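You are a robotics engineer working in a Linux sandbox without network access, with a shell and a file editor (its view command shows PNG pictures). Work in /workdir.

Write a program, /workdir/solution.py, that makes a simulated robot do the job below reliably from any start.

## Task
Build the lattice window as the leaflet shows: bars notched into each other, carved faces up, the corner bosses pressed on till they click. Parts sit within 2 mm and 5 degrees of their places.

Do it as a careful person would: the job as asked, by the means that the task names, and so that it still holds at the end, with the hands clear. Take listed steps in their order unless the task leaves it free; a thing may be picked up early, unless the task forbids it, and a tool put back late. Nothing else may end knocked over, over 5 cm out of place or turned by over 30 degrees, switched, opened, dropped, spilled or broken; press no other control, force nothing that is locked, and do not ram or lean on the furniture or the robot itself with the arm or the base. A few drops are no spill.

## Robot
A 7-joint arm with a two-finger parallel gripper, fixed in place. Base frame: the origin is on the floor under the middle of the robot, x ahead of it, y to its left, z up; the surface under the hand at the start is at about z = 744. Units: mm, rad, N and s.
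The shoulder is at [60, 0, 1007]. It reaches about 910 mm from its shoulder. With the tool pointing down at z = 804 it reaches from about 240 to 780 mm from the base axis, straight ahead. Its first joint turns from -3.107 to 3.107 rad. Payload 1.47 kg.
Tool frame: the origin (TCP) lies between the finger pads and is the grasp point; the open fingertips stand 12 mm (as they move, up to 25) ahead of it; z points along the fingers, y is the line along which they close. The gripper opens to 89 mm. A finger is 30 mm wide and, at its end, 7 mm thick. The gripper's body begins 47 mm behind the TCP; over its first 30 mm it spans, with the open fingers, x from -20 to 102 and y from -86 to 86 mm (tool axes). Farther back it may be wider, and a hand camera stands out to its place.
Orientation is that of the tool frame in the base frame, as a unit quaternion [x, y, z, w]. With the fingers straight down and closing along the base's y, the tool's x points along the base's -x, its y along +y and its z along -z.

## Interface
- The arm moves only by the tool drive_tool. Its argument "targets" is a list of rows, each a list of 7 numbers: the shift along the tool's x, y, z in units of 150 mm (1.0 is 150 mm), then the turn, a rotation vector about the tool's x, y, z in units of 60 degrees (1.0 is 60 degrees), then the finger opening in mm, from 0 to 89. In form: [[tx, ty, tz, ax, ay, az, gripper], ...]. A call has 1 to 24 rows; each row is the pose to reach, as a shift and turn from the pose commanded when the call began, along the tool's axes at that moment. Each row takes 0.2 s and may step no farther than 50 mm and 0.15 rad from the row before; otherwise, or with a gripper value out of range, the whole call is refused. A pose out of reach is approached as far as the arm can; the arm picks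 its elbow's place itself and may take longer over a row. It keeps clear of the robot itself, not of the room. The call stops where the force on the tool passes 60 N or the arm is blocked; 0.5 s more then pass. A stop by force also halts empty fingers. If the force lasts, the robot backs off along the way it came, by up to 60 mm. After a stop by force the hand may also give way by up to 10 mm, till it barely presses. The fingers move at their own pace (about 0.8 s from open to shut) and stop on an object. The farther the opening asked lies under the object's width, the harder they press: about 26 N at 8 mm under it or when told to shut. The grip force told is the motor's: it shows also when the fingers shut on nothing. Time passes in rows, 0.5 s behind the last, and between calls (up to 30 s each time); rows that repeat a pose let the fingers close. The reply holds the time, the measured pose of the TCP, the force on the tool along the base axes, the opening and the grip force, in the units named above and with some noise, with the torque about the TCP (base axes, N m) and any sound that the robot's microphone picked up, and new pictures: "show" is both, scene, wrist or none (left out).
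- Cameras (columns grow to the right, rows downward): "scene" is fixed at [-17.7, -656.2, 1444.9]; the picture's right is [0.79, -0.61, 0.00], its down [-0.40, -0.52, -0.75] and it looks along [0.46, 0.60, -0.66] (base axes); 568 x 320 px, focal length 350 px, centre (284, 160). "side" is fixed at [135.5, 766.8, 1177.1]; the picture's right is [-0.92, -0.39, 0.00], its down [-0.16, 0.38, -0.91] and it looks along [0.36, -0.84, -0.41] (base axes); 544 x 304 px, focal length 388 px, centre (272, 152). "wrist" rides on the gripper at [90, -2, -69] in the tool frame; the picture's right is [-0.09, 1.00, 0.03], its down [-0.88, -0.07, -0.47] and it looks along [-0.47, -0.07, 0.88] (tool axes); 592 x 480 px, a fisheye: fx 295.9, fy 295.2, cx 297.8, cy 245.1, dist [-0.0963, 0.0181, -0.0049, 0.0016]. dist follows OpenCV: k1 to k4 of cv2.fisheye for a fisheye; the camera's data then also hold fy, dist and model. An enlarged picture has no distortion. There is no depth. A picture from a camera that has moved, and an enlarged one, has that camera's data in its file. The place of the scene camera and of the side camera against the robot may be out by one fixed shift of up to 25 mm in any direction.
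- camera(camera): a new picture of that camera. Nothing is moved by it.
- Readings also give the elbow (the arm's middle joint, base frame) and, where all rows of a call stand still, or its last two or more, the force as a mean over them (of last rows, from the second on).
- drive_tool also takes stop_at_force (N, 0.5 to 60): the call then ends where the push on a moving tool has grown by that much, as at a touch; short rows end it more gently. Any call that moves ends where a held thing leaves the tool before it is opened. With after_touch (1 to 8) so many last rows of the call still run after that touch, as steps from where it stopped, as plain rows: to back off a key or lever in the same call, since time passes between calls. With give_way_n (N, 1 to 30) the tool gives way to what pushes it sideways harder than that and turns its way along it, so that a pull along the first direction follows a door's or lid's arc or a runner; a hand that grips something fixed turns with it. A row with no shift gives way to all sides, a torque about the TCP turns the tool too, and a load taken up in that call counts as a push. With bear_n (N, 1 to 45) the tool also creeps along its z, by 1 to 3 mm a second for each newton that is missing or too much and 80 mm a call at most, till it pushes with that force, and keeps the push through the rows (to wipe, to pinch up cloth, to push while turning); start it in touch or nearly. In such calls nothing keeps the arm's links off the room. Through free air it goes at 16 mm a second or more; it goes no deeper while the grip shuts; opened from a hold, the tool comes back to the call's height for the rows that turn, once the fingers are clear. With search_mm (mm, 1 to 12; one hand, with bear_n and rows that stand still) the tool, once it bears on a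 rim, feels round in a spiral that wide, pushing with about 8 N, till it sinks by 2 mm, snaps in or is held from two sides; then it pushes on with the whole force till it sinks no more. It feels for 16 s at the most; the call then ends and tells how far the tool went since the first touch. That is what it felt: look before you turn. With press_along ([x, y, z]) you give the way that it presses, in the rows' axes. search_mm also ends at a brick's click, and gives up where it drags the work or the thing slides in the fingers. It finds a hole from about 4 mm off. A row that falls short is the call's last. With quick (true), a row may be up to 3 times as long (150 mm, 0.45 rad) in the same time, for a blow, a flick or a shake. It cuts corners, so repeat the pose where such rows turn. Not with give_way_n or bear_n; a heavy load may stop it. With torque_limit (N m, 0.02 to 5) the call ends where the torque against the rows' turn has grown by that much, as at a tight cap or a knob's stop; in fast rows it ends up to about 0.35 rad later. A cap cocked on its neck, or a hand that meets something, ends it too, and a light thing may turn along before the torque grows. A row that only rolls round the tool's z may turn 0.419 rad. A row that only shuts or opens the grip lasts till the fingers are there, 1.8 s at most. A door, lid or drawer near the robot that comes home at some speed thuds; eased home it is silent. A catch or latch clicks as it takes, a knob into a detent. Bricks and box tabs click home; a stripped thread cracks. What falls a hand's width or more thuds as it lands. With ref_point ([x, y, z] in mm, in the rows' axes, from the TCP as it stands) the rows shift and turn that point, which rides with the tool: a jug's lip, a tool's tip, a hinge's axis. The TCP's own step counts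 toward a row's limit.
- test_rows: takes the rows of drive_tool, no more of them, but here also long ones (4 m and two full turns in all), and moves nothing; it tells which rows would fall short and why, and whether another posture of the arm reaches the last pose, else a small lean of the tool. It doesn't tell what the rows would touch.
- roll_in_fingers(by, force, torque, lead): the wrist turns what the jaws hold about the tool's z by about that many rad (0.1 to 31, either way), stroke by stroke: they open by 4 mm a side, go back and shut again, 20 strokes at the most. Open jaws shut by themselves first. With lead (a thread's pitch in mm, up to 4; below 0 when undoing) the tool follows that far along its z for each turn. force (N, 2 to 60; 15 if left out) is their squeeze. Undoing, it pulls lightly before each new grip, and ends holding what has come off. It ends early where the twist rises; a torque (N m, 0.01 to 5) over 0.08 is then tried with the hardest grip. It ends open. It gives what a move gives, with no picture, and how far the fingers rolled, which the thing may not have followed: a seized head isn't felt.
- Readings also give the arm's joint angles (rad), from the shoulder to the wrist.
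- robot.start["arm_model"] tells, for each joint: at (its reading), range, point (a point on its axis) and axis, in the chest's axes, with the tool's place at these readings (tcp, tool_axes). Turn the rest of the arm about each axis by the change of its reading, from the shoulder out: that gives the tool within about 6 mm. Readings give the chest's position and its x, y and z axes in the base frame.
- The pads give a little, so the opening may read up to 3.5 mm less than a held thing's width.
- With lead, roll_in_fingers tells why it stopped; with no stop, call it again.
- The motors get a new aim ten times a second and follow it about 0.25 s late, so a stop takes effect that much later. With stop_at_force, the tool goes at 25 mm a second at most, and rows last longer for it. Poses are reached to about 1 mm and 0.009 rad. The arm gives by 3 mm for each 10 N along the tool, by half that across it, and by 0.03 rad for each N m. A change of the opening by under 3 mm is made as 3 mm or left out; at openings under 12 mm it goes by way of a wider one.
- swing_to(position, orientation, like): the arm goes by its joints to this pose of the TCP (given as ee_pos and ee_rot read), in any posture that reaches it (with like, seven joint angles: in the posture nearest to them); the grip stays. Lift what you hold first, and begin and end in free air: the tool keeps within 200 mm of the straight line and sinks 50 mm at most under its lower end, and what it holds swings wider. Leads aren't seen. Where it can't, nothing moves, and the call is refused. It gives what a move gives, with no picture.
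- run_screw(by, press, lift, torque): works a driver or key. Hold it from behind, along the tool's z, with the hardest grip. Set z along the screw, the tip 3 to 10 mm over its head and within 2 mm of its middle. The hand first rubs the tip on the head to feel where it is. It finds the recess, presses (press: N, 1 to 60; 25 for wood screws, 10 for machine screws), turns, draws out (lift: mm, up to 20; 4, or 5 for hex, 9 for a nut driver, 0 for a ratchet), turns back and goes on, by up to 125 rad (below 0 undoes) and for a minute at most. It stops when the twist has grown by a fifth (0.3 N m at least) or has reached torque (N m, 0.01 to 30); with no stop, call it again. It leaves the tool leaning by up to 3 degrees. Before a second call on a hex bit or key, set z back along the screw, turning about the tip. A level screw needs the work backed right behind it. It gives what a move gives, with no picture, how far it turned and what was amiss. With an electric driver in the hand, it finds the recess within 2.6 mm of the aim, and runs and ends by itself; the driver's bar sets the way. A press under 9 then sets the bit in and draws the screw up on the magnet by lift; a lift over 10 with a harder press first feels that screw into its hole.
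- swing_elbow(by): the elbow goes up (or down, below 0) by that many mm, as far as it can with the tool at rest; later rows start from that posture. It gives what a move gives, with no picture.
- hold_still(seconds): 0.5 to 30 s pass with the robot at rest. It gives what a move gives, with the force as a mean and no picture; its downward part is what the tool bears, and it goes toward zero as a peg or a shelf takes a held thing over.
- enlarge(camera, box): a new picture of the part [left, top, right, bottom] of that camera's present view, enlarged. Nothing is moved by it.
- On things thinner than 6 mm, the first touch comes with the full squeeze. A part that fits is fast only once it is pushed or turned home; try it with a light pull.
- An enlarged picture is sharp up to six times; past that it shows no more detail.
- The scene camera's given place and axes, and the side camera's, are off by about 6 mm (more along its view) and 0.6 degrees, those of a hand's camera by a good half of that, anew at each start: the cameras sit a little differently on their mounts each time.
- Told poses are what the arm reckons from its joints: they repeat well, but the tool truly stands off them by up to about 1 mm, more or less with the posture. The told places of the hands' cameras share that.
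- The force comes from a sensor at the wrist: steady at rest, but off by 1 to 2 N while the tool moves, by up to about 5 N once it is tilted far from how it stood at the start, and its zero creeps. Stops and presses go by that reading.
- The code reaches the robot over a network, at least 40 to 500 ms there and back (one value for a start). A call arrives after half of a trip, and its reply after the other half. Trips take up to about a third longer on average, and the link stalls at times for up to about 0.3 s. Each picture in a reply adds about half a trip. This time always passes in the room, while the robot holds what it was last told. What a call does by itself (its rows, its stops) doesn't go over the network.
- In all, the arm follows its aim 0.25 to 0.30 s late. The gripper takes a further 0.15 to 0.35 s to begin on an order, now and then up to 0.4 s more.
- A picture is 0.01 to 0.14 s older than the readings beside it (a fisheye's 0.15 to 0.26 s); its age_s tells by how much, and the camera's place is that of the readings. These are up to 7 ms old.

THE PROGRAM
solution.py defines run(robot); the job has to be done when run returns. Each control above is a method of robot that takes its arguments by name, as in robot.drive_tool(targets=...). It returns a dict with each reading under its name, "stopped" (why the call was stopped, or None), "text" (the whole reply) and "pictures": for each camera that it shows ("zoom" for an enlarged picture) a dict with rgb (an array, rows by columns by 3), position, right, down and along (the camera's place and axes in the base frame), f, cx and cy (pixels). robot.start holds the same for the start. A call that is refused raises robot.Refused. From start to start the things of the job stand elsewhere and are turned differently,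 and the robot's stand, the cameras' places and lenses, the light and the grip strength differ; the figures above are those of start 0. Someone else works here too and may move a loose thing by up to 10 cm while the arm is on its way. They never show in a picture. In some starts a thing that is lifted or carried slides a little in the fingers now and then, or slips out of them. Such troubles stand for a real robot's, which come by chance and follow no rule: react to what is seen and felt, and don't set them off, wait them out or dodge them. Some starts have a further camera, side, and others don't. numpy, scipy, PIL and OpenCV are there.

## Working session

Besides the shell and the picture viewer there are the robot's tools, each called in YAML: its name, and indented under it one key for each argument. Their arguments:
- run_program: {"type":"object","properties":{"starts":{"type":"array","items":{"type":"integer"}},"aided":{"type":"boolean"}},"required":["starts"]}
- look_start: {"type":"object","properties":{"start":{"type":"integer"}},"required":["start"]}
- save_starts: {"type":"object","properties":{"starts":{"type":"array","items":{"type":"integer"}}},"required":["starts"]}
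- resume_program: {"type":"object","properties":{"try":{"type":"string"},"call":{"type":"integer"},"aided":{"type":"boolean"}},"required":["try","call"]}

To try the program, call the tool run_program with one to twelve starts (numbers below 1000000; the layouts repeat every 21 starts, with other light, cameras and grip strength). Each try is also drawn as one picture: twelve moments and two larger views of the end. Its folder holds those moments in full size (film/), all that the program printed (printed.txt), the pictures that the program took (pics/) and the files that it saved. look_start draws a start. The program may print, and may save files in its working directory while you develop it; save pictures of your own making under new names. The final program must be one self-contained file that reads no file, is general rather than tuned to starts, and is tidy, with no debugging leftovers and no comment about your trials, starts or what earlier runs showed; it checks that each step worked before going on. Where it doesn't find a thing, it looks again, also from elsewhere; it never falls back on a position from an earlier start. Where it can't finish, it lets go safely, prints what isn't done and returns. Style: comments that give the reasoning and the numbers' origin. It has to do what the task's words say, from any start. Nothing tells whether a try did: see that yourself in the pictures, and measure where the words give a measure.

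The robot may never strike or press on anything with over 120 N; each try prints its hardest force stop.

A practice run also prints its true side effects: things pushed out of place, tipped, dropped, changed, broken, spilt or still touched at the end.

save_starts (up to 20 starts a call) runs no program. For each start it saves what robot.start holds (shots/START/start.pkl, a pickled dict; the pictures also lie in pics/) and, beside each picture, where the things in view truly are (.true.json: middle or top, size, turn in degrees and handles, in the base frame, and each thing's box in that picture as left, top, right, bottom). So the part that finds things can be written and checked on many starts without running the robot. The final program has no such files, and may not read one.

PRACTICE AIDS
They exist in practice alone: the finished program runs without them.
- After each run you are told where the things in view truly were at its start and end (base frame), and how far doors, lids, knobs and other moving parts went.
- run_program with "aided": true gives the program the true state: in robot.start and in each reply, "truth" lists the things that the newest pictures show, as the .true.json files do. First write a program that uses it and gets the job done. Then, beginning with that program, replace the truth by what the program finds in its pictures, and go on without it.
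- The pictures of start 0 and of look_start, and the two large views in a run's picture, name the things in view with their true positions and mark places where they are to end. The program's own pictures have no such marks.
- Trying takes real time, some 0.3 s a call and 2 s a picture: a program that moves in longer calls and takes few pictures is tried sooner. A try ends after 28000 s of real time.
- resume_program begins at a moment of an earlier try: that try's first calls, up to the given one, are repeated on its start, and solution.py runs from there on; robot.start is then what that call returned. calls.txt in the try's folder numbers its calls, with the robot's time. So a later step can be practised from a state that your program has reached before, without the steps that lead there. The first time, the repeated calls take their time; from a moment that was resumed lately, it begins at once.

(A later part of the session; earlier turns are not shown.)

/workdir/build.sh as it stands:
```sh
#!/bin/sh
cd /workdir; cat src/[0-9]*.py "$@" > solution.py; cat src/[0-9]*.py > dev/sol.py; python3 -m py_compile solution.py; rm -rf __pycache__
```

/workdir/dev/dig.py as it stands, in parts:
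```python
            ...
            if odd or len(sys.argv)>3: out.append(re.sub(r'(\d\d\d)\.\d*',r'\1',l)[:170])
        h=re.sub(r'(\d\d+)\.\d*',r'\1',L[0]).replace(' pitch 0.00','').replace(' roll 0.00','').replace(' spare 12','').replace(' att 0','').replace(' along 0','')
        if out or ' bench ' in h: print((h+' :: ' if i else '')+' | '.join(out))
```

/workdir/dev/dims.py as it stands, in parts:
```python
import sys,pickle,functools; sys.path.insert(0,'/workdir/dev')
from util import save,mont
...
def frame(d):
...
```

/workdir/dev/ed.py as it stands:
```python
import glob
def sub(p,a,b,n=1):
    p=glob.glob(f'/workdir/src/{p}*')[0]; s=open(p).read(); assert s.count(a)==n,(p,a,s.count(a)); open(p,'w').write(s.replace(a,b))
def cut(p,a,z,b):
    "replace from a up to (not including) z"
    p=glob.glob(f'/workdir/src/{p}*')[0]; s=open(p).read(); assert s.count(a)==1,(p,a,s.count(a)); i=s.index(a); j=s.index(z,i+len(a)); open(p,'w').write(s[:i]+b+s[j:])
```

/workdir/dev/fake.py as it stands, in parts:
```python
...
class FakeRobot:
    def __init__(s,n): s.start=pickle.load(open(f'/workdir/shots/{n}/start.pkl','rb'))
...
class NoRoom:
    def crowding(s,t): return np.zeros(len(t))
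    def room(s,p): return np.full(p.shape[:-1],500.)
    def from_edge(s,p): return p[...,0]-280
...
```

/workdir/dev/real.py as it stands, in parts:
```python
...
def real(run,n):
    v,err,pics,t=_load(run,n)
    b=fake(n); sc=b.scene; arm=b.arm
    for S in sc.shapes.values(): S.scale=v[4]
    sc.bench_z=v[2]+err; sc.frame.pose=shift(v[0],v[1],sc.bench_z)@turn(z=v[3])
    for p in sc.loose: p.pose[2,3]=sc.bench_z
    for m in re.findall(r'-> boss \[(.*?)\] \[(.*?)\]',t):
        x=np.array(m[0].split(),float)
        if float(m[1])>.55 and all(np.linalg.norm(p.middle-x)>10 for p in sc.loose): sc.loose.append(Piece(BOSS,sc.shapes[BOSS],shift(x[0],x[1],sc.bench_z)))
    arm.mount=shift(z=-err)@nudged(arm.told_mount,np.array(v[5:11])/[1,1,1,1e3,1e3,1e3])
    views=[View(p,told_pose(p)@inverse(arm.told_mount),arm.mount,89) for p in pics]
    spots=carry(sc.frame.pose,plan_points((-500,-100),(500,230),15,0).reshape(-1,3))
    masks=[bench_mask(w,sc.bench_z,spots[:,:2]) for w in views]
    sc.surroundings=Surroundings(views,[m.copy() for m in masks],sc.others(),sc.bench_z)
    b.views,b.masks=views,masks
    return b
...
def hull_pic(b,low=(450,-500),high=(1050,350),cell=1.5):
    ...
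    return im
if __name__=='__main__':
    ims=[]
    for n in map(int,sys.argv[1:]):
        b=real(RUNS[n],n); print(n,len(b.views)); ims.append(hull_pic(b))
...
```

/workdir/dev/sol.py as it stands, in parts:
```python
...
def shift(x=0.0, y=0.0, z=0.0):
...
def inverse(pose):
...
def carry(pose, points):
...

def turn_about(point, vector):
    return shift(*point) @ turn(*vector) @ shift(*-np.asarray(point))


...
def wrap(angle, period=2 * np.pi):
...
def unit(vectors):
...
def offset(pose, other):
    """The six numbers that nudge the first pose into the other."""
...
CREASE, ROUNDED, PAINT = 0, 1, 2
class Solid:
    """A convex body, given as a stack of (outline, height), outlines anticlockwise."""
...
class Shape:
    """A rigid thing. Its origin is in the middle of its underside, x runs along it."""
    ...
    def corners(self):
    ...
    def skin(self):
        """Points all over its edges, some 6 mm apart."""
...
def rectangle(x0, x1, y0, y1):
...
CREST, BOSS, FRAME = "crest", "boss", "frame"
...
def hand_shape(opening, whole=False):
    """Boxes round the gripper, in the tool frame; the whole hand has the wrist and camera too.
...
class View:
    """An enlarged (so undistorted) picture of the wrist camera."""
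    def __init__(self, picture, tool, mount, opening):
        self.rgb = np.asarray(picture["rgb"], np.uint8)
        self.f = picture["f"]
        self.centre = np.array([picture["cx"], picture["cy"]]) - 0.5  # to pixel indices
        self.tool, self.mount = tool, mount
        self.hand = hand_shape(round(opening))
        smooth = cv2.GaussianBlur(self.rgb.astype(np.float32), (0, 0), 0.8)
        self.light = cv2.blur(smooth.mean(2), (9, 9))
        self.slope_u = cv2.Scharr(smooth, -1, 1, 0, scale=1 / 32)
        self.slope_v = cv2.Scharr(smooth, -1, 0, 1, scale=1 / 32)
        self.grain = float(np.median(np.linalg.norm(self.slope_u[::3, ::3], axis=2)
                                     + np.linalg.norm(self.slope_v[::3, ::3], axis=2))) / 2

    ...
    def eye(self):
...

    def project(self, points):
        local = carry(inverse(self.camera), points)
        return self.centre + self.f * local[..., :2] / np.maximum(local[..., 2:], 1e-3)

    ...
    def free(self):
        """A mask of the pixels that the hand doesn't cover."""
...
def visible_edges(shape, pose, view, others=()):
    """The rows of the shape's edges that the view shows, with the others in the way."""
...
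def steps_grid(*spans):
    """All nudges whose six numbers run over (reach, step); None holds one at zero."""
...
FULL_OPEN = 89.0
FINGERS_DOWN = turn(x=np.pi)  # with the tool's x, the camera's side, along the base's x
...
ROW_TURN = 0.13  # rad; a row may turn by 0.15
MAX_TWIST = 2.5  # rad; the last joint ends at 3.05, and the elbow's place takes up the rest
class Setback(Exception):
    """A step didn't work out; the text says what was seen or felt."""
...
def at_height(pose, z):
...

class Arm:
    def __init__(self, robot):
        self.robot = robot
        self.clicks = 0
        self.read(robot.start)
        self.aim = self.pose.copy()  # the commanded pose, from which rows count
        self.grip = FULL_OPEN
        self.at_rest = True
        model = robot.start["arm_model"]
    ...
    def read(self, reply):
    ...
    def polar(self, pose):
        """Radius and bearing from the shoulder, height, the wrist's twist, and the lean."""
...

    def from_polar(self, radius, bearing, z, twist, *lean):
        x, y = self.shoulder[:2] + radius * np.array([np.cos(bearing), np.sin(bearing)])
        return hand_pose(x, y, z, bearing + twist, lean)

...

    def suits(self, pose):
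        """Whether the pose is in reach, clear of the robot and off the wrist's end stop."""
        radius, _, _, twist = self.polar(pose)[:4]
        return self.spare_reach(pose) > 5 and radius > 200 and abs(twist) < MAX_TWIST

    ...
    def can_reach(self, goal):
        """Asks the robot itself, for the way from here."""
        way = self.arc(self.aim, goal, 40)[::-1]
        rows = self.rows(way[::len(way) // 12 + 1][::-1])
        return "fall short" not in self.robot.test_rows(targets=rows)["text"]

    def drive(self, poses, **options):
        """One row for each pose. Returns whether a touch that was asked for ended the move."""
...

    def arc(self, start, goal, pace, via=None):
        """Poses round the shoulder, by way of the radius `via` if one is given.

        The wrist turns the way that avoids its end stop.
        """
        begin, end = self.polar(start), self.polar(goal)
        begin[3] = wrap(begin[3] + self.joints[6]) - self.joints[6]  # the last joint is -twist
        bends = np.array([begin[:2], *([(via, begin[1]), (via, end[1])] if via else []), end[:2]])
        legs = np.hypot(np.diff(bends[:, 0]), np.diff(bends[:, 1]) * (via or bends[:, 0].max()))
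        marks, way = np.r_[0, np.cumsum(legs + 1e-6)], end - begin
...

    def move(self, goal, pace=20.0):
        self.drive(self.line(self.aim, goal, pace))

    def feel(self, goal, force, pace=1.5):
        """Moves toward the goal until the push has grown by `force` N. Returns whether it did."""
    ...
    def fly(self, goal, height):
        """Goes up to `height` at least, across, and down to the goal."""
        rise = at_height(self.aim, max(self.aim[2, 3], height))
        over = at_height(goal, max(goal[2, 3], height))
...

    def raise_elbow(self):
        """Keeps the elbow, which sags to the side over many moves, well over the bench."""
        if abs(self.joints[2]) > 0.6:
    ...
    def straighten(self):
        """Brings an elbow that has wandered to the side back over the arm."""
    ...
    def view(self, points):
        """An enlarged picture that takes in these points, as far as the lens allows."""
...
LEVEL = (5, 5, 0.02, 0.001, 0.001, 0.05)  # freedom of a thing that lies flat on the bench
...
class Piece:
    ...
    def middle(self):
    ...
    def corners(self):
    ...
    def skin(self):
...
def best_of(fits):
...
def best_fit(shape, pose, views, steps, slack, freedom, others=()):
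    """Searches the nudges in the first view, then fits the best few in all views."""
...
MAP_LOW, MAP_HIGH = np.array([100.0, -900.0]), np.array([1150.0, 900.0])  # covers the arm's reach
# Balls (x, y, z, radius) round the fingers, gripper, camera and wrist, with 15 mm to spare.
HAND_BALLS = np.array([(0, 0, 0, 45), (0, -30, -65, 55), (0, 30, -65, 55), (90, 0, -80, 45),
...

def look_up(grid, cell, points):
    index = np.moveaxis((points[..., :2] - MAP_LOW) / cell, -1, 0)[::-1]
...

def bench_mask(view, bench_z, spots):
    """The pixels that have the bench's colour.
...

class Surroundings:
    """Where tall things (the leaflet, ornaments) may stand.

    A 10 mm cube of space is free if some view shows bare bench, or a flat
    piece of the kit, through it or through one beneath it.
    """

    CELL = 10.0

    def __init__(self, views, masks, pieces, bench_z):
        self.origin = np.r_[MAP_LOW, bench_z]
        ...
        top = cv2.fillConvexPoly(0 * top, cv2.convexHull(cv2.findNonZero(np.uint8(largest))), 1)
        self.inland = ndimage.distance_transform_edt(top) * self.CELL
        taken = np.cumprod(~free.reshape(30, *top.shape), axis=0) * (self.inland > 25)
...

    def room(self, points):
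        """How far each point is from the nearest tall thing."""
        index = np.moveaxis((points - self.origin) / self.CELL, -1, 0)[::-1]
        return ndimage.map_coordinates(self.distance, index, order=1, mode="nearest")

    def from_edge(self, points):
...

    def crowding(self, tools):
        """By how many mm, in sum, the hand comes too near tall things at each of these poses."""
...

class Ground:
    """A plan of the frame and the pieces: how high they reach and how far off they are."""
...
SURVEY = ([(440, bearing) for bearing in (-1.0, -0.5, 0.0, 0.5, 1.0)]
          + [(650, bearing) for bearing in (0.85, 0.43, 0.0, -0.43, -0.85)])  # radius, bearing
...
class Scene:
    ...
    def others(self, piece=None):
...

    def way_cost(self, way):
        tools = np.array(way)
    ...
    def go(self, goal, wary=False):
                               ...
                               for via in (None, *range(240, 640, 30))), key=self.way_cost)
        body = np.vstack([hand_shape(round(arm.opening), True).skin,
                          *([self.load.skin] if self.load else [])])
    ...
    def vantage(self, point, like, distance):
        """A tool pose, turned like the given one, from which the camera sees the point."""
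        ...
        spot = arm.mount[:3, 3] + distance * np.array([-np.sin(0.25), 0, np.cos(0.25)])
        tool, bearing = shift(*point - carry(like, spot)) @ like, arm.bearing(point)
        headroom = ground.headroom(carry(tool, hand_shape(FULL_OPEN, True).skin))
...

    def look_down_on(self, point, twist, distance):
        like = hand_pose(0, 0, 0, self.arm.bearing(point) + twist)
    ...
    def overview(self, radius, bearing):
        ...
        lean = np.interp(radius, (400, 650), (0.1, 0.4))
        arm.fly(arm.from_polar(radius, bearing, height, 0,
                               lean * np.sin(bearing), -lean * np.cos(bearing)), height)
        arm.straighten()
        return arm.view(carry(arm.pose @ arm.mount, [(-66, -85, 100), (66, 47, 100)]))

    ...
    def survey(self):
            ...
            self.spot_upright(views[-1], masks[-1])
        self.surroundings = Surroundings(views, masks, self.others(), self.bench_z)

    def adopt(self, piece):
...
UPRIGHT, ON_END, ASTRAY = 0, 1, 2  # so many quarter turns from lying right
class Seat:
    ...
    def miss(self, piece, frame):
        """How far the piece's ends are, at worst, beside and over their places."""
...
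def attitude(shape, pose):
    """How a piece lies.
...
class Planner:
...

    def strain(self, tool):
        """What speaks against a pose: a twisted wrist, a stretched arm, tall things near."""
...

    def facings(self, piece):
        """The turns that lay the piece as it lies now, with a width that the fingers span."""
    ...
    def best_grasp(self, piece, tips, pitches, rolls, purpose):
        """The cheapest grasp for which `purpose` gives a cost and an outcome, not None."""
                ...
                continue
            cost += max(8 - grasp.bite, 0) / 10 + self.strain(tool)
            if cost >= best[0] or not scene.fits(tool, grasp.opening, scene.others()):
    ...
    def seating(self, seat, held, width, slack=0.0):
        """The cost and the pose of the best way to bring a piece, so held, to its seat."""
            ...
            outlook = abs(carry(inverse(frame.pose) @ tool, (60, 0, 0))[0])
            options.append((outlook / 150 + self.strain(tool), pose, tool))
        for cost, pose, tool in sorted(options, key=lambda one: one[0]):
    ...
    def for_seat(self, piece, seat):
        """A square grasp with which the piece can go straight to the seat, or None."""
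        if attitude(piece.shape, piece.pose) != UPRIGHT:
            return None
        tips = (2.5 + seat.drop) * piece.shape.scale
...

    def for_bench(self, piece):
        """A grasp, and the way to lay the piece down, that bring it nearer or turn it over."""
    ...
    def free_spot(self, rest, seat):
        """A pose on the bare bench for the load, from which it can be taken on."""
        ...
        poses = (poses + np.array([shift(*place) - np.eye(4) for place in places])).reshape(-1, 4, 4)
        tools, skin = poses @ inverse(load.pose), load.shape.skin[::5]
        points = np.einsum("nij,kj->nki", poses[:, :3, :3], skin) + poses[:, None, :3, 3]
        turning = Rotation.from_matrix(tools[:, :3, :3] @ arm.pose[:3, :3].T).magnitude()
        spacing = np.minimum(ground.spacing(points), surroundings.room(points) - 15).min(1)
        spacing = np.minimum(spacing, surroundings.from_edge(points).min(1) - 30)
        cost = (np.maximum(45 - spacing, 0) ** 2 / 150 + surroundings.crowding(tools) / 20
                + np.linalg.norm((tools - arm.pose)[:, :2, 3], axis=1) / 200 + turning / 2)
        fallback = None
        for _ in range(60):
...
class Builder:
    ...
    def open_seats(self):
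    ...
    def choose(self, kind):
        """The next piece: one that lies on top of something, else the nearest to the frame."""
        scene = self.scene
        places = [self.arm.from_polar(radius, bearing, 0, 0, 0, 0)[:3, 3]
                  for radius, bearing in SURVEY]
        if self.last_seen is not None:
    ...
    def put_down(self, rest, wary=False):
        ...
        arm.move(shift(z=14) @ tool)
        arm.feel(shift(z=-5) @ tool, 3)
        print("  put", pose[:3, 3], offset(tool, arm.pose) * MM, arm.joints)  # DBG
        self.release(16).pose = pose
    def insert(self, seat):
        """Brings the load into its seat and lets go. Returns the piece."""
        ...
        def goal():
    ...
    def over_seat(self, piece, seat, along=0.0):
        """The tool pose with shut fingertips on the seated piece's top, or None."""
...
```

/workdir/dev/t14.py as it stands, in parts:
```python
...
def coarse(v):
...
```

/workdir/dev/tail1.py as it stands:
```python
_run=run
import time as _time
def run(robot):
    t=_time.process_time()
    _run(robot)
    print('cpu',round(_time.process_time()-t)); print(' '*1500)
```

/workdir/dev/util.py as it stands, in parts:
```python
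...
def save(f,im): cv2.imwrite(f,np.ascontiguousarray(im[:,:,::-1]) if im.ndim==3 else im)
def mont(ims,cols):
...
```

```bash
cd /workdir && cat > /tmp/e.py <<'E'
import sys; sys.path.insert(0,'/workdir/dev')
from ed import *
# ---- arm: polar ways
cut('40','    def from_polar(self','    def suits(self','''    def from_polar(self, rows):
        """The poses for rows of those six numbers."""
        radius, bearing, z, twist, *lean = np.array(rows, float).T
        poses = np.tile(np.eye(4), (len(z), 1, 1))
        poses[:, :3, :3] = (Rotation.from_rotvec(np.column_stack([*lean, 0 * z])).as_matrix()
                            @ Rotation.from_rotvec(np.outer(bearing + twist, (0, 0, 1))).as_matrix())
        poses[:, :3, 3] = np.column_stack([radius * np.cos(bearing), radius * np.sin(bearing), z])
        return shift(*self.shoulder[:2]) @ poses @ FINGERS_DOWN

    def polar_aim(self):
        """The present aim in those terms, its twist counted as the last joint counts it."""
        now = self.polar(self.aim)
        now[3] = wrap(now[3] + self.joints[6]) - self.joints[6]
        return now

    def spare_reach(self, poses):
        """How much farther (mm) the wrist could stretch than these poses need."""
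        fingers = poses[..., :3, 2]
        wrist = poses[..., :3, 3] - self.hand_length * fingers - self.shoulder
        outward = unit(wrist - (wrist * fingers).sum(-1, keepdims=True) * fingers)
        return self.span - np.linalg.norm(wrist - self.hand_offset * outward, axis=-1)

''')
sub('40','''        way = self.arc(self.aim, goal, 40)[::-1]''','''        way = self.arc([self.polar_aim(), self.polar(goal)], 40)[::-1]''')
cut('40','    def arc(self','    def move(self','''    def arc(self, corners, pace):
        """Poses round the shoulder, through these polar corners.

        In polar terms the wrist always turns the way that avoids its end stop.
        """
        marks = np.r_[0, np.cumsum(leg_rows(np.array(corners), pace) + 1e-6)]
        at = np.linspace(0, marks[-1], int(marks[-1]) + 2)[1:]
        return list(self.from_polar(np.column_stack([np.interp(at, marks, part)
                                                     for part in np.transpose(corners)])))

''')
cut('40','''        rise = at_height(self.aim, max(''','    def raise_elbow','''        corners = np.repeat([self.polar_aim(), self.polar(goal)], 2, axis=0)
        corners[1:3, 2] = np.maximum(corners[1:3, 2], height)
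        self.drive(self.arc(corners, 35))

''')
sub('40','''class Arm:''','''def leg_rows(corners, pace):
    """How many rows each leg between polar corners (see Arm.polar) takes."""
    out, swing, up, twist, *lean = np.moveaxis(np.diff(corners, axis=-2), -1, 0)
    radius = np.maximum(corners[..., 1:, 0], corners[..., :-1, 0])
    angle = np.maximum(abs(swing + twist), abs(twist)) + np.hypot(*lean)
    return np.maximum(np.linalg.norm([out, swing * radius, up], axis=0) / pace, angle / ROW_TURN)


class Arm:''')
# ---- room
cut('55','# Balls (x, y, z, radius)','def look_up','''LEAFLET_LEAN = 0.5  # rad; its board measures about 420 by 310 mm and stands on a 200 mm foot


''')
sub('55','''class Surroundings:
    """Where tall things (the leaflet, ornaments) may stand.

    A 10 mm cube of space is free if some view shows bare bench, or a flat
    piece of the kit, through it or through one beneath it.
    """
''','''def find_leaflet(frame, views):
    """The leaflet on its stand, if it is found in the stretch behind the lintel, else None."""
    back, top = 310 * np.sin(LEAFLET_LEAN), 310 * np.cos(LEAFLET_LEAN)
    board = Shape([Solid([(rectangle(-210, 210, 0, 1), 0),
                          (rectangle(-210, 210, back, back + 1), top)], ROUNDED)])
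    guess, fits = frame.pose @ shift(y=265), []
    views = sorted(views, key=lambda view: -len(visible_edges(board, guess, view)))
    views = [view.coarse() for view in views[:3]]  # its printed border would pass for its outline
    for board.scale in np.arange(0.85, 1.2, 0.02):
        steps = steps_grid((128, 8), (80, 8), None, None, None, (0.3, 0.03))
        fits.append((*best_fit(board, guess, views, steps, 8, LEVEL), board.scale))
    pose, score, scale = best_of(fits)
    print("leaflet", offset(frame.pose, pose)[[0, 1, 5]], round(420 * scale), round(score, 2))  # DBG
    stand = Solid([(rectangle(-210, 210, 0, 200), -20), (rectangle(-210, 210, back, 200), top)])
    return Piece("leaflet", Shape([stand], scale=scale), pose) if score > 0.75 else None


def hand_balls(opening):
    """Balls (x, y, z, radius) round the fingers, their links, the gripper, camera and wrist."""
    half = opening / 2
    return ([(0, side * y, z, radius) for side in (-1, 1)
             for y, z, radius in ((half + 5, 5, 20), (half + 15, -35, 25), (22, -85, 40))]
            + [(90, 0, -80, 28), (0, 0, -150, 50), (0, 0, -240, 60)])


class Surroundings:
    """Where the bench ends, and where tall things (the leaflet, ornaments) may stand.

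    A 10 mm cube of space is free if some view shows bare bench, or a flat
    piece of the kit, through it or through one beneath it.
    """
''')
sub('55','def __init__(self, views, masks, pieces, bench_z):','def __init__(self, views, masks, pieces, leaflet, bench_z):')
cut('55','''        self.inland = ndimage.distance''','    def room(self','''        inland = signed_distance(top == 0, self.CELL)
        taken = np.cumprod(~free.reshape(30, *top.shape), axis=0) * (inland > 20)
        taken *= taken[4]  # what is lower than 40 mm is a stain or a shadow
        if leaflet:  # its fitted shape is truer than its outline in colour
            gap = leaflet.gap(cubes.reshape(*taken.shape, 3))
            taken = np.where(gap[0] < 40, gap < 0, taken)
        self.distance = signed_distance(taken > 0, self.CELL)
        # A floor of the bench's colour could pass for it, so only the kit's own stretch is trusted.
        outline = (np.vstack([piece.corners for piece in pieces])[:, :2] - MAP_LOW) / self.CELL
        used = cv2.fillConvexPoly(0 * top, cv2.convexHull(np.rint(outline).astype(np.int32)), 1)
        self.inland = np.minimum(inland, 75 - signed_distance(used > 0, self.CELL))

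''')
sub('55','''def bench_mask(''','''def signed_distance(inside, cell):
    """How far each cell of a grid is from a region (below 0: within it)."""
    if not inside.any():
        return np.full(inside.shape, 1e4)
    cells = ndimage.distance_transform_edt(~inside) - ndimage.distance_transform_edt(inside)
    return (cells - 0.5 * np.sign(cells)) * cell


def bench_mask(''')
cut('55','    def crowding(self','class Ground','''    def crowding(self, tools, opening, load=None):
        """How near hand and load come to tall things at each pose: 0 from 35 mm, 1 at 5 mm."""
        balls = hand_balls(opening)
        if load:
            balls += [(*load.middle + along * load.shape.size[0] * load.pose[:3, 0], 12)
                      for along in (-0.45, -0.25, 0.25, 0.45)]
        balls = np.array(balls)
        gaps = self.room(carry_each(tools, balls[:, :3])) - balls[:, 3]
        return (np.maximum((35 - gaps) / 30, 0) ** 4).sum(1)


''')
sub('10','''def turn_about(''','''def carry_each(poses, points):
    """The points as carried by each of many poses."""
    return np.asarray(points, float) @ poses[:, :3, :3].transpose(0, 2, 1) + poses[:, None, :3, 3]


def turn_about(''')
sub('30','''        self.hand = hand_shape(round(opening))''','''        self.opening, self.hand = opening, hand_shape(round(opening))''')
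sub('30','''    def project(self, points):''','''    def coarse(self):
        """The same view at a third of the size, and rid of thin lines."""
        rgb = cv2.resize(cv2.medianBlur(self.rgb, 9), None, fx=1 / 3, fy=1 / 3,
                         interpolation=cv2.INTER_AREA)
        cx, cy = (self.centre + 0.5) / 3
        return View(dict(rgb=rgb, f=self.f / 3, cx=cx, cy=cy), self.tool, self.mount, self.opening)

    def project(self, points):''')
# ---- scene
cut('60','    def way_cost(self','''        body = np.vstack([hand_shape(round(arm.opening), True).skin,''','''    def risk(self, rows):
        """What speaks against passing through each of these polar poses, in rows of detour."""
        arm, load, tools = self.arm, self.load, self.arm.from_polar(rows)
        risk = 10 * self.surroundings.crowding(tools, max(arm.opening, arm.grip), load)
        risk += np.maximum(5 - arm.spare_reach(tools), 0) + np.maximum(240 - rows[:, 0], 0) / 10
        risk += 50 * np.maximum(np.abs(rows[:, 3]) - MAX_TWIST, 0)
        if load:
            # Nothing is carried where it couldn't be fetched back: off the bench, or,
            # for a boss, over the lattice, whose meshes are as wide as it is.
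            middles = carry_each(tools, [load.middle])[:, 0]
            risk += np.clip(50 - self.surroundings.from_edge(middles), 0, 60) / 6
            if load.kind == BOSS:
                over = np.abs(carry(inverse(self.frame.pose), middles)[:, :2]).max(1)
                risk += np.clip(130 - over / self.frame.shape.scale, 0, 60) / 8
        return risk

    def route(self, goal, pace):
        """A short and safe way to the goal, found by bending the direct one ever more finely."""
        best = direct = np.linspace(self.arm.polar_aim(), self.arm.polar(goal), 5)
        spread = np.outer((0, 1, 1, 1, 0), (90, 0.2, 0 if self.load else 50, 0.7, 0.05, 0.05))
        random, shares = np.random.default_rng(0), np.linspace(0.05, 0.95, 10)[:, None]
        for size in np.geomspace(1, 0.1, 16):
            bends = sum(random.normal(size=(120, count, 6)) * (random.random((120, count, 6)) < 0.3)
                        for count in (1, 5))
            tries = np.concatenate([[best], best + size * spread * bends])
            rows = tries[:, :-1, None] + shares * np.diff(tries, axis=1)[:, :, None]
            risk = self.risk(rows.reshape(-1, 6)).reshape(rows.shape[:3]).mean(2)
            if risk[0].max() < 0.05 and best is direct:
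                break
            swerve = (np.abs(tries - direct) / (spread + 1e-6)).sum((1, 2))
            best = tries[np.argmin((leg_rows(tries, pace) * (1 + risk)).sum(1) + swerve / 4)]
        return self.arm.arc(best, pace)

    def go(self, goal, wary=False):
        """Goes round what is tall and over what is flat; a load goes low and slowly."""
        arm, ground = self.arm, Ground(self.others(), self.bench_z)
        pace, margin = (25, 50 if wary else 10) if self.load else (40, 25)
        way = [arm.aim] + self.route(goal, pace)
        c = self.surroundings.crowding(np.array(way), max(arm.opening, arm.grip), self.load)  # DBG
        if c.max() > 0.3: print("   crowd", np.array([c[0], c.max(), c[-1]]), len(way))  # DBG
''')
cut('60','''        tool, bearing = shift(*point - carry(like, spot))''','    def look_down_on','''        tool = shift(*point - carry(like, spot)) @ like
        headroom = ground.headroom(carry(tool, hand_shape(FULL_OPEN, True).skin))
        tool = shift(z=max(30 - headroom, 0)) @ tool
        # What is far off, or next to something tall, is looked at aslant.
        leans = steps_grid((1, 0.05), (1, 0.05))
        tools = np.array([turn_about(point, lean) @ tool for lean in leans])
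        cost = (np.linalg.norm(leans, axis=1) + np.maximum(15 - arm.spare_reach(tools), 0)
                + 3 * self.surroundings.crowding(tools, arm.grip)
                + np.maximum(min(tool[2, 3], self.bench_z + 120) - tools[:, 2, 3], 0) / 20)
        return tools[cost.argmin()]

''')
cut('60','''        arm.fly(arm.from_polar(radius''','''        arm.straighten()
        return arm.view(carry(arm.pose @ arm.mount''','''        arm.fly(arm.from_polar([(radius, bearing, height, 0,
                                 lean * np.sin(bearing), -lean * np.cos(bearing))])[0], height)
''')
sub('60','''        self.surroundings = Surroundings(views, masks, self.others(), self.bench_z)''','''        self.surroundings = Surroundings(views, masks, self.others(),
                                         find_leaflet(self.frame, views), self.bench_z)''')
# ---- plan
cut('65','    def strain(self','    def facings','''    def crowding(self, tool, opening):
        return self.scene.surroundings.crowding(tool[None], opening)[0]

    def strain(self, tool, opening):
        """What speaks against a pose: a twisted wrist, a stretched arm, tall things near."""
        return (abs(self.arm.polar(tool)[3]) / 20 + max(15 - self.arm.spare_reach(tool), 0) / 25
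                + self.crowding(tool, opening))

''')
sub('65','''/ 10 + self.strain(tool)''','''/ 10 + self.strain(tool, grasp.opening)''')
sub('65','''outlook / 150 + self.strain(tool), pose''','''outlook / 150 + self.strain(tool, width), pose''')
cut('65','''        if attitude(piece.shape, piece.pose) != UPRIGHT:
            return None''','    def for_bench','''        def to_seat(grasp):
            # Within 10 mm of something tall, it is better drawn out with the hand aslant.
            if self.crowding(piece.pose @ inverse(grasp.held), grasp.opening) > 0.5:
                return np.inf, None
            return self.seating(seat, grasp.held, grasp.width)

        if attitude(piece.shape, piece.pose) != UPRIGHT:
            return None
        return self.best_grasp(piece, (2.5 + seat.drop) * piece.shape.scale, [0], [0], to_seat)[0]

''')
sub('65','''        tools, skin = poses @ inverse(load.pose), load.shape.skin[::5]
        points = np.einsum("nij,kj->nki", poses[:, :3, :3], skin) + poses[:, None, :3, 3]
''','''        tools, points = poses @ inverse(load.pose), carry_each(poses, load.shape.skin[::5])
''')
sub('65','''        cost = (np.maximum(45 - spacing, 0) ** 2 / 150 + surroundings.crowding(tools) / 20
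''','''        cost = (np.maximum(45 - spacing, 0) ** 2 / 150
                + 10 * surroundings.crowding(tools, arm.opening + 16)
''')
sub('70','''        places = [self.arm.from_polar(radius, bearing, 0, 0, 0, 0)[:3, 3]
                  for radius, bearing in SURVEY]''','''        places = list(self.arm.from_polar([(*spot, 0, 0, 0, 0) for spot in SURVEY])[:, :3, 3])''')
sub('70','''        arm.feel(shift(z=-5) @ tool, 3)
''','''        if not arm.feel(shift(z=-8) @ tool, 3):
            raise Setback("the bench isn't to be felt under it")
''')
E
python3 /tmp/e.py; ./build.sh dev/tail_dbg.py dev/tail1.py; cd dev
sed -i 's/sc.others(),sc.bench_z)$/sc.others(),find_leaflet(sc.frame,views),sc.bench_z)/' real.py; sed -i 's/def crowding(s,t)/def crowding(s,t,o,l=None)/' fake.py
python3 - <<'E'
s=open('real.py').read()
s=s.replace("RUNS={","""def cached(n):
    f=f'/tmp/real{n}.pkl'
    if not os.path.exists(f):
        b=real(RUNS[n],n); b.pic=hull_pic(b,(200,-800),(1100,750),4.5); del b.views,b.masks; pickle.dump(b,open(f,'wb'))
    return pickle.load(open(f,'rb'))
RUNS={""")
s=s[:s.index("if __name__")]+"""if __name__=='__main__':
    save('/tmp/m.png',mont([cached(n).pic for n in map(int,sys.argv[1:])],8))
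"""
open('real.py','w').write(s)
E
(python3 real.py 0 1 2 3 4 5 6 7 | tr '\n' ';' ) & (python3 real.py 8 9 10 11 12 13 14 16 | tr '\n' ';'); wait; python3 real.py 0 1 2 3 4 5 6 7 8 9 10 11 12 13 14 16
```

```text
leaflet [ 71.08 267.17   0.03] 449 0.96;leaflet [ 48.71 220.83  -0.07] 433 0.88;leaflet [ 29.92 269.59   0.07] 433 0.96;leaflet [ 35.37 246.14  -0.11] 407 0.9;leaflet [ 12.16 301.89   0.08] 391 0.95;leaflet [ 10.88 252.87   0.08] 458 0.84;leaflet [ 13.12 290.12  -0.01] 424 0.97;leaflet [ 22.49 258.73  -0.1 ] 433 0.88;leaflet [ 24.7  263.91   0.02] 433 0.82;leaflet [-10.94 258.87   0.09] 407 0.97;leaflet [-11.72 237.01   0.06] 399 0.98;leaflet [ 22.47 281.31  -0.05] 441 0.87;leaflet [ 83.74 239.4   -0.05] 424 0.97;leaflet [ 10.62 285.85  -0.  ] 449 0.97;leaflet [ 11.36 282.88  -0.12] 399 0.87;leaflet [ -1.4  253.43   0.13] 441 0.86;
```

View /tmp/m.png

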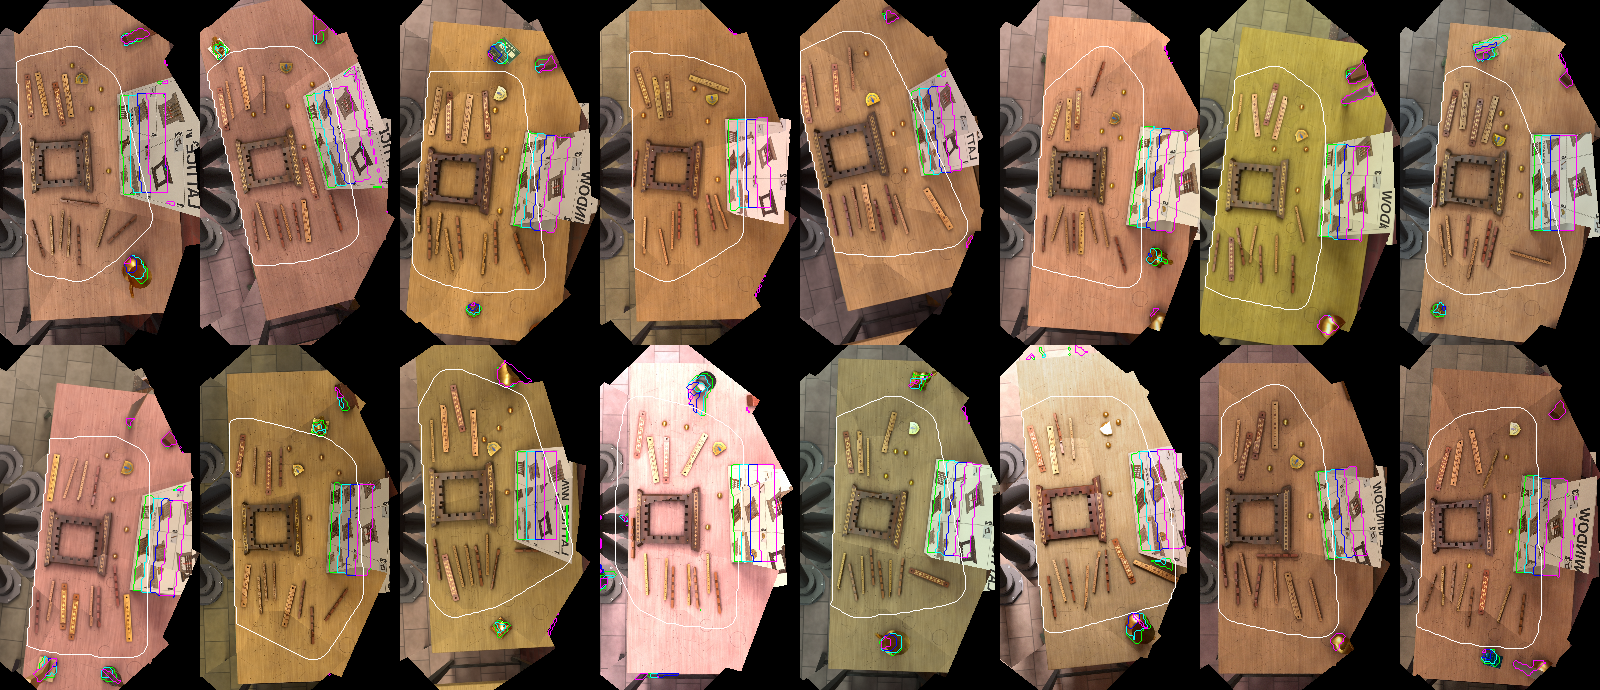

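```bash
cd /workdir && cat > /tmp/e.py <<'E'
import sys; sys.path.insert(0,'/workdir/dev')
from ed import *
sub('55','''        taken *= taken[4]  # what is lower than 40 mm is a stain or a shadow
''','''        # What is lower than 40 mm is a stain or a shadow. Brass mirrors the bench at its rim,
        # and a jug's belly overhangs, so the rest is made a little bigger.
        taken = ndimage.maximum_filter(taken * taken[4], (5, 3, 3))
''')
E
python3 /tmp/e.py; ./build.sh dev/tail_dbg.py dev/tail1.py; rm /tmp/real*.pkl; cd dev; cat > dry.py <<'E'
from real import *
import sol,io,contextlib
def dry(b,tag):
    sc,arm,pl=b.scene,b.arm,b.planner; rows=[0]; worst=[0]; out=[]
    def drive(poses,**k):
        P=[arm.aim]+list(poses)
        for a,c in zip(P,P[1:]):
            o=offset(a,c); assert np.linalg.norm(o[:3])<49 and np.linalg.norm(o[3:])<.148,o
        worst[0]=max(worst[0],sc.surroundings.crowding(np.array(P),arm.opening,sc.load).max())
        rows[0]+=len(poses); arm.aim=arm.pose=poses[-1]; arm.joints=np.r_[0,0,0,0,0,0,-arm.polar(arm.pose)[3]]; arm.opening=arm.grip
    arm.drive=drive; arm.aim=arm.pose=arm.from_polar([(650,-.85,sc.bench_z+350,0,-.3,-.26)])[0]; arm.joints*=0
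    t0=time.time()
    while b.open_seats():
        seats=[s for s in b.open_seats() if s.kind==b.open_seats()[0].kind]
        if not [p for p in sc.loose if p.kind==seats[0].kind]: break
        for tr in range(4):
            p=b.choose(seats[0].kind); seat=min(seats,key=lambda s:s.miss(p,sc.frame)); worst[0]=0
            g,rest=pl.for_seat(p,seat),None
            if g is None: g,rest=pl.for_bench(p)
            if g is None: out.append(f'NOGRASP {p.kind} {p.middle[:2].round()}'); sc.loose.remove(p); seat.piece=p; break
            tool=p.pose@inverse(g.held); arm.grip=g.opening; at=p.middle[:2].round()
            with contextlib.redirect_stdout(io.StringIO()):
                sc.go(sc.vantage(p.middle,tool,150+.5*p.shape.size[0])); sc.go(tool@shift(z=-35)); w0=worst[0]; arm.move(tool); arm.grip=arm.opening=b.width=g.width
                cg=pl.crowding(tool,g.opening); worst[0]=0
                sc.loose.remove(p); sc.load=Piece(p.kind,p.shape,g.held)
                if rest is None:
                    p.pose=pl.seating(seat,g.held,g.width)[1]; sc.go(shift(z=30)@p.pose@inverse(g.held)); sc.load=None; sc.built.append(p); seat.piece=p
                    for back,up in((5,45),(75,75)): sc.go(b.over_seat(p,seat)@shift(-back,0,-up))
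                else:
                    arm.move(shift(z=25)@arm.aim); p.pose=pl.free_spot(rest,seat); sc.go(shift(z=22)@p.pose@inverse(g.held)); sc.load=None; sc.loose.append(p)
            if rest is not None or max(w0,cg,worst[0])>.3: out.append(f"{p.kind} {at} "+(f"{g.text.split(' cost')[0]} -> {p.middle[:2].round()} " if rest is not None else '')+f"[{w0:.1f} {cg:.1f} {worst[0]:.1f}]")
            if seat.piece: break
        else: out.append('STUCK'); seat.piece=p; sc.loose.remove(p)
    print(tag,rows[0],f'{time.time()-t0:.0f}s',' | '.join(out).replace(' roll 0.00','').replace(' spare 12',''),flush=True)
if __name__=='__main__':
    for n in map(int,sys.argv[1:]):
        with contextlib.redirect_stdout(io.StringIO()): b=cached(n)
        dry(b,n)
E
python3 dry.py 0 1 2 3 4 5 6 7 & python3 dry.py 8 9 10 11 12 13 14 16; wait
```

```text
0 870 9s 
8 887 14s crest [ 775. -249.] along 0 pitch -0.30 bite 10.5 -> [ 680. -200.] [0.0 0.0 0.0] | cross moulding [773. 423.] along -41 pitch -0.60 roll -0.12 bite 4.3 -> [580. 400.] [0.0 0.1 0.1]
1 909 17s dark bar [807. 155.] along 0 pitch -0.50 bite 10.2 -> [520. 160.] [0.1 0.0 0.0] | boss [ 703. -421.] along 10 pitch -0.90 bite 4.1 -> [ 600. -360.] [0.0 0.5 0.4]
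9 979 23s dark bar [808. 368.] along -15 pitch 0.00 roll 0.48 spare 5 bite 3.6 -> [700. 160.] [0.0 0.0 0.0] | dark bar [700. 460.] along 0 pitch -0.50 roll -0.06 bite 8.9 -> [660. 240.] [0.0 0.0 0.0] | boss [ 745. -297.] along 10 pitch -0.20 bite 5.9 -> [ 660. -260.] [0.0 0.0 0.0] | boss [ 822. -226.] along 10 pitch -0.70 spare 5 bite 4.3 -> [ 700. -160.] [0.0 0.8 0.6]
2 948 11s dark bar [744. 339.] along 0 pitch -0.30 bite 12.6 -> [640. 300.] [0.0 0.0 0.0]
10 979 12s dark bar [808. 120.] along -93 pitch -0.30 bite 9.7 -> [700. 140.] [0.0 0.2 0.1] | boss [ 693. -508.] along 10 pitch -0.50 bite 5.1 -> [ 580. -400.] [0.0 0.0 0.0]
3 992 11s crest [ 704. -351.] along 0 pitch -0.10 bite 9.5 -> [ 620. -320.] [0.0 0.0 0.0] | cross moulding [ 687. -424.] along -8 pitch -0.30 bite 7.8 -> [ 560. -340.] [0.0 0.0 0.0]
11 980 9s dark bar [350.  67.] [0.0 0.0 2.2] | dark bar [632. 290.] [0.0 0.0 4.1] | crest [ 729. -341.] along 0 pitch -0.20 bite 9.2 -> [ 680. -220.] [0.0 0.0 0.0] | cross moulding [ 436. -288.] [0.0 0.0 0.7] | boss [ 588. -434.] [0.2 0.4 0.4]
4 970 10s cross moulding [819. 138.] along 0 pitch -0.40 bite 8.3 -> [700. 140.] [0.0 0.0 0.0]
12 902 9s crest [ 714. -423.] along 0 pitch -0.40 bite 8.8 -> [ 660. -240.] [0.0 0.0 0.0]
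5 975 11s dark bar [738. 345.] along 0 pitch -0.30 bite 10.8 -> [ 620. -260.] [0.0 0.0 0.0] | boss [ 755. -385.] along 10 pitch -0.40 bite 4.9 -> [ 620. -340.] [0.0 0.0 0.0]
6 867 9s 
13 959 25s crest [ 672. -424.] along 0 pitch -0.20 bite 9.6 -> [ 580. -400.] [0.0 0.0 0.0] | cross moulding [896. 216.] along -94 pitch -0.50 bite 8.3 -> [680. 220.] [0.0 0.2 1.8] | NOGRASP boss [ 541. -136.] | boss [ 729. -453.] along 10 pitch -0.50 bite 5.3 -> [ 620. -340.] [0.0 0.0 0.0]
7 933 9s dark bar [368.  40.] [10.1 0.0 0.0]
14 931 8s 
16 928 11s dark bar [746. 407.] along 0 pitch -0.40 roll -0.24 bite 6.3 -> [660. 160.] [0.0 0.0 0.0] | crest [ 716. -419.] along 0 pitch -0.40 bite 9.3 -> [ 620. -340.] [0.0 0.0 0.0] | boss [695.  37.] [0.0 0.4 0.4]
```

```bash
cd /workdir/dev && cat > t15.py <<'E'
from real import *
import io,contextlib
ims=[]
for n,c in ((13,(541,-136)),(1,(703,-421)),(9,(822,-226)),(13,(850,216)),(11,(350,67))):
    with contextlib.redirect_stdout(io.StringIO()): b=real(RUNS[n],n)
    ims.append(hull_pic(b,np.array(c)-150,np.array(c)+150,1.))
save('/tmp/m.png',mont(ims,5))
E
python3 t15.py; python3 /workdir/dev/dig.py 14 13 all | grep "^boss \[54" | cut -c1-400
```

```text
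(no output)
```

View /tmp/m.png

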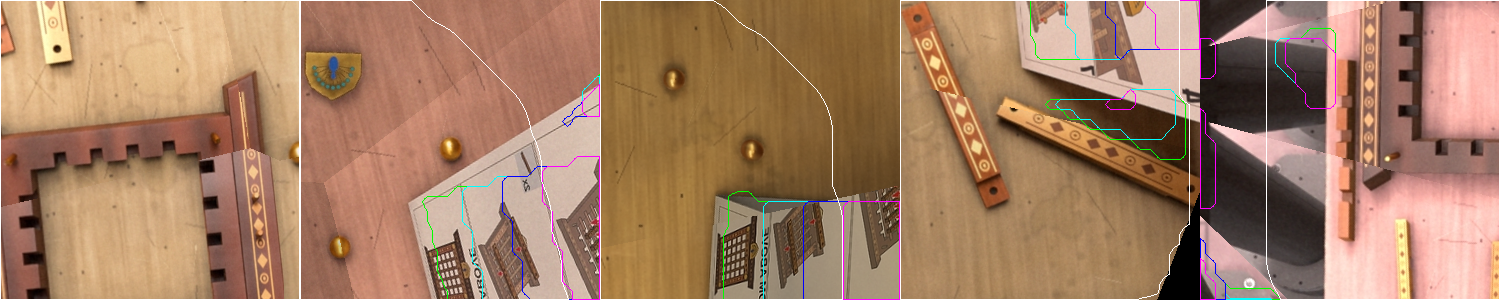

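```bash
cd /workdir && cat > /tmp/e.py <<'E'
import sys; sys.path.insert(0,'/workdir/dev')
from ed import *
cut('55','''        taken = np.cumprod(~free''','''        # A floor of the bench's colour''','''        taken = np.cumprod(~free.reshape(30, *top.shape), axis=0) > 0
        taken &= taken[4] & (inland > 20)  # what is lower than 40 mm is a stain or a shadow
        taken &= np.linalg.norm(ground[..., :2], axis=2) > 450  # nearer in is the robot's stand
        gap = leaflet.gap(cubes).reshape(taken.shape) if leaflet else np.full(taken.shape, 1e4)
        taken &= gap[0] > 65  # the leaflet's fitted shape stands in for its colour and shadow
        # Brass mirrors the bench at its rim and a jug's belly overhangs, so the rest is let out.
        taken = ndimage.maximum_filter(taken, (5, 3, 3))
        self.distance = np.minimum(signed_distance(taken, self.CELL), gap)
''')
sub('55','''        return ndimage.map_coordinates(self.distance, index, order=1, mode="nearest")
''','''        over = np.maximum(index[0] + 1 - len(self.distance), 0) * self.CELL
        return ndimage.map_coordinates(self.distance, index, order=1, mode="nearest") + over
''')
E
python3 /tmp/e.py; ./build.sh dev/tail_dbg.py dev/tail1.py; rm -f /tmp/real*.pkl; cd dev; cat > t15.py <<'E'
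from real import *
import io,contextlib
ims=[]
for n,ks in ((1,(8,9)),(13,(6,7))):
    b=real(RUNS[n],n); L=find_leaflet(b.scene.frame,b.views)
    for k in ks:
        v=b.views[k]; im=v.rgb.copy(); e=L.shape.edges; e=e[e[:,2]>-1]
        for u in v.project(carry(L.pose,e[:,:3]*L.shape.scale)): cv2.circle(im,tuple(np.clip(u,-9,999).astype(int).tolist()),1,(0,255,0),-1)
        ims.append(cv2.resize(im,(400,400),interpolation=cv2.INTER_AREA))
save('/tmp/m.png',mont(ims,4))
E
python3 t15.py
```

```text
leaflet [ 48.71 220.83  -0.07] 433 0.88
leaflet [ 48.71 220.83  -0.07] 433 0.88
leaflet [ 10.62 285.85  -0.  ] 449 0.97
leaflet [ 10.62 285.85  -0.  ] 449 0.97
```

View /tmp/m.png

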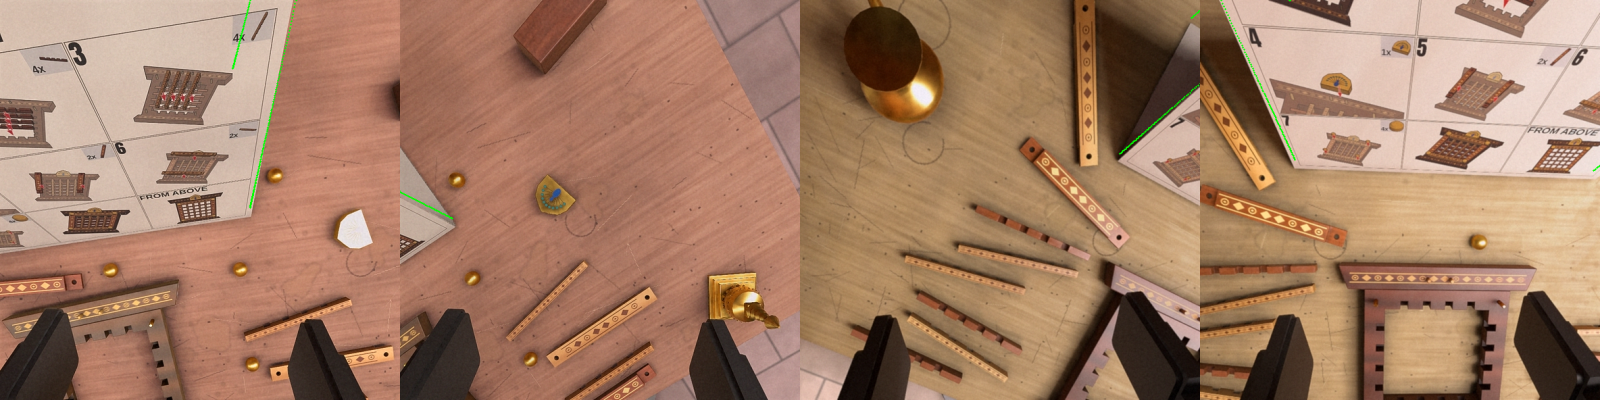

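```bash
cd /workdir && cat > /tmp/e.py <<'E'
import sys; sys.path.insert(0,'/workdir/dev')
from ed import *
sub('55','''(rectangle(-210, 210, 0, 200), -20)''','''(rectangle(-210, 210, 0, 200), 0)''')
E
python3 /tmp/e.py; ./build.sh dev/tail_dbg.py dev/tail1.py; rm -f /tmp/real*.pkl; cd dev; sed -i 's/if float(m\[1\])>.55 and all/if float(m[1])>.55 and sc.frame.gap(x[None])[0]>5 and all/' real.py; python3 dry.py 0 1 2 3 4 5 6 7 > /tmp/a & python3 dry.py 8 9 10 11 12 13 14 16 > /tmp/b; wait; cat /tmp/a /tmp/b | tr '|' '\n' | grep -v "\[0.[01] 0.[01] 0.[01]\]"; grep -n "boss \[ 54" ../runs/014_start13/printed.txt | head -3
```

```text
0 871 9s 
1 967 16s dark bar [807. 155.] along 0 pitch -0.40 roll -0.06 bite 9.2 -> [520. 160.] [0.2 0.0 0.0] 
 boss [ 703. -421.] along 10 pitch -0.90 bite 4.1 -> [ 580. -380.] [0.0 0.6 0.3]
2 954 11s dark bar [744. 339.] along 0 pitch -0.30 bite 12.6 -> [520. 280.] [0.3 0.1 0.1]
6 867 9s 
7 977 9s boss [745. -44.] [0.0 0.3 0.3]
 cross moulding [773. 423.] along -41 pitch -0.60 roll -0.12 bite 4.3 -> [580. 400.] [0.6 0.5 0.6]
 boss [ 822. -226.] along 10 pitch -0.90 bite 4.0 -> [ 700. -160.] [0.1 1.0 0.5]
10 992 15s dark bar [808. 120.] along -93 pitch -0.30 roll -0.06 bite 8.6 -> [640. 200.] [0.1 0.6 0.3] 
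 boss [ 680. -139.] [0.0 0.2 0.6] 
11 908 8s dark bar [632. 290.] [0.0 0.0 4.1] 
 boss [ 588. -434.] [0.2 0.4 0.4]
 cross moulding [896. 216.] along -34 pitch -0.50 roll -0.12 bite 4.3 -> [680. 220.] [0.2 0.6 1.1] 
14 931 8s 
 boss [695.  37.] along 10 pitch -0.50 bite 4.8 -> [660. -60.] [0.0 0.3 1.6]
28:  spot boss [ 542.44 -132.66] 0.37 -> boss [ 541.29 -136.33  749.35] [0.56]
36:  spot boss [ 541.18 -132.44] 0.41 -> boss [ 541.02 -135.41  749.33] [0.5]
```

```bash
cd /workdir/dev && cat > t16.py <<'E'
from dry import *
import sol
for n in (11,16,10):
    b=cached(n); sc=b.scene; r0=sc.route
    def route(goal,pace):
        w=r0(goal,pace); c=sc.surroundings.crowding(np.array(w),b.arm.opening,sc.load)
        if c.max()>max(.45,c[0],c[-1]):
            k=c.argmax(); B=np.array(hand_balls(b.arm.opening)); g=sc.surroundings.room(carry(w[k],B[:,:3]))-B[:,3]
            print(n,sc.load and sc.load.kind,'from',b.arm.polar_aim(),'to',b.arm.polar(goal),'\n  c',c.round(1),'\n  at',w[k][:3,3],b.arm.polar(w[k])[3:],g.round(),file=sys.stderr)
        return w
    sc.route=route
    with contextlib.redirect_stdout(io.StringIO()): dry(b,n)
E
python3 t16.py
```

```text
(no output)
```

```bash
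cd /workdir/dev && cat > t16.py <<'E'
from dry import *
import sol
for n in (11,16,10):
    b=cached(n); sc=b.scene; g0=sc.go
    def go(goal,wary=False):
        c=sc.surroundings.crowding(goal[None],b.arm.opening,sc.load)[0]
        if c>.5:
            B=np.array(hand_balls(b.arm.opening)); g=sc.surroundings.room(carry(goal,B[:,:3]))-B[:,3]
            print(n,len(sc.built),sc.load and sc.load.kind,'to',goal[:3,3],b.arm.polar(goal)[3:],round(c,1),g.round(),file=sys.stderr)
        g0(goal)
    sc.go=go
    with contextlib.redirect_stdout(io.StringIO()): dry(b,n)
E
python3 t16.py
```

```text
(no output)
```

```bash
cd /workdir/dev && python3 - <<'E'
s=open('dry.py').read()
s=s.replace("        worst[0]=max(worst[0],sc.surroundings.crowding(np.array(P),arm.opening,sc.load).max())\n","""        c=sc.surroundings.crowding(np.array(P),arm.opening,sc.load); worst[0]=max(worst[0],c.max())
        if os.environ.get('V') and c.max()>.55:
            k=c.argmax(); B=np.array(hand_balls(arm.opening))
            print(tag,sc.load and sc.load.kind,c.round(1),P[k][:3,3],arm.polar(P[k])[3:],(sc.surroundings.room(carry(P[k],B[:,:3]))-B[:,3]).round(),file=sys.stderr)
""")
open('dry.py','w').write(s)
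E
V=1 python3 dry.py 11 16 10 >/dev/null
```

```text
11 dark bar [4.1 4.1 0.1 0.  0.  0.  0.  0.  0.  0.  0.  0.  0.  0.  0.  0.  0. ] [632.   290.   771.13] [-2.13  0.    0.  ] [ 66.  62.  61.  66.  63.  62. 154.  93. 161.]
16 boss [1.6 0.5 0.1] [693.46  37.18 763.49] [-0.06 -0.   -0.5 ] [ 15.  43.  70.  18.  47.  74.  31. 116. 182.]
10 None [0.1 0.3 0.6] [707.73 121.13 776.89] [-0.18 -0.06 -0.3 ] [ 43.  50.  39.  10.  19.  40.  24.  76. 130.]
10 boss [0.6 0.1 0.  0.  0.  0.  0.  0.  0.  0.  0.  0.  0.  0.  0.  0.  0.  0.  0.  0.  0.  0.  0.  0.  0.  0.  0.  0.  0.  0.  0.  0.  0.  0.  0.  0.  0.  0.  0.  0. ] [ 675.47 -141.11  773.91] [-2.48  0.    0.  ] [ 18.  29.  39.  30.  48.  55. 129.  68. 101.]
```

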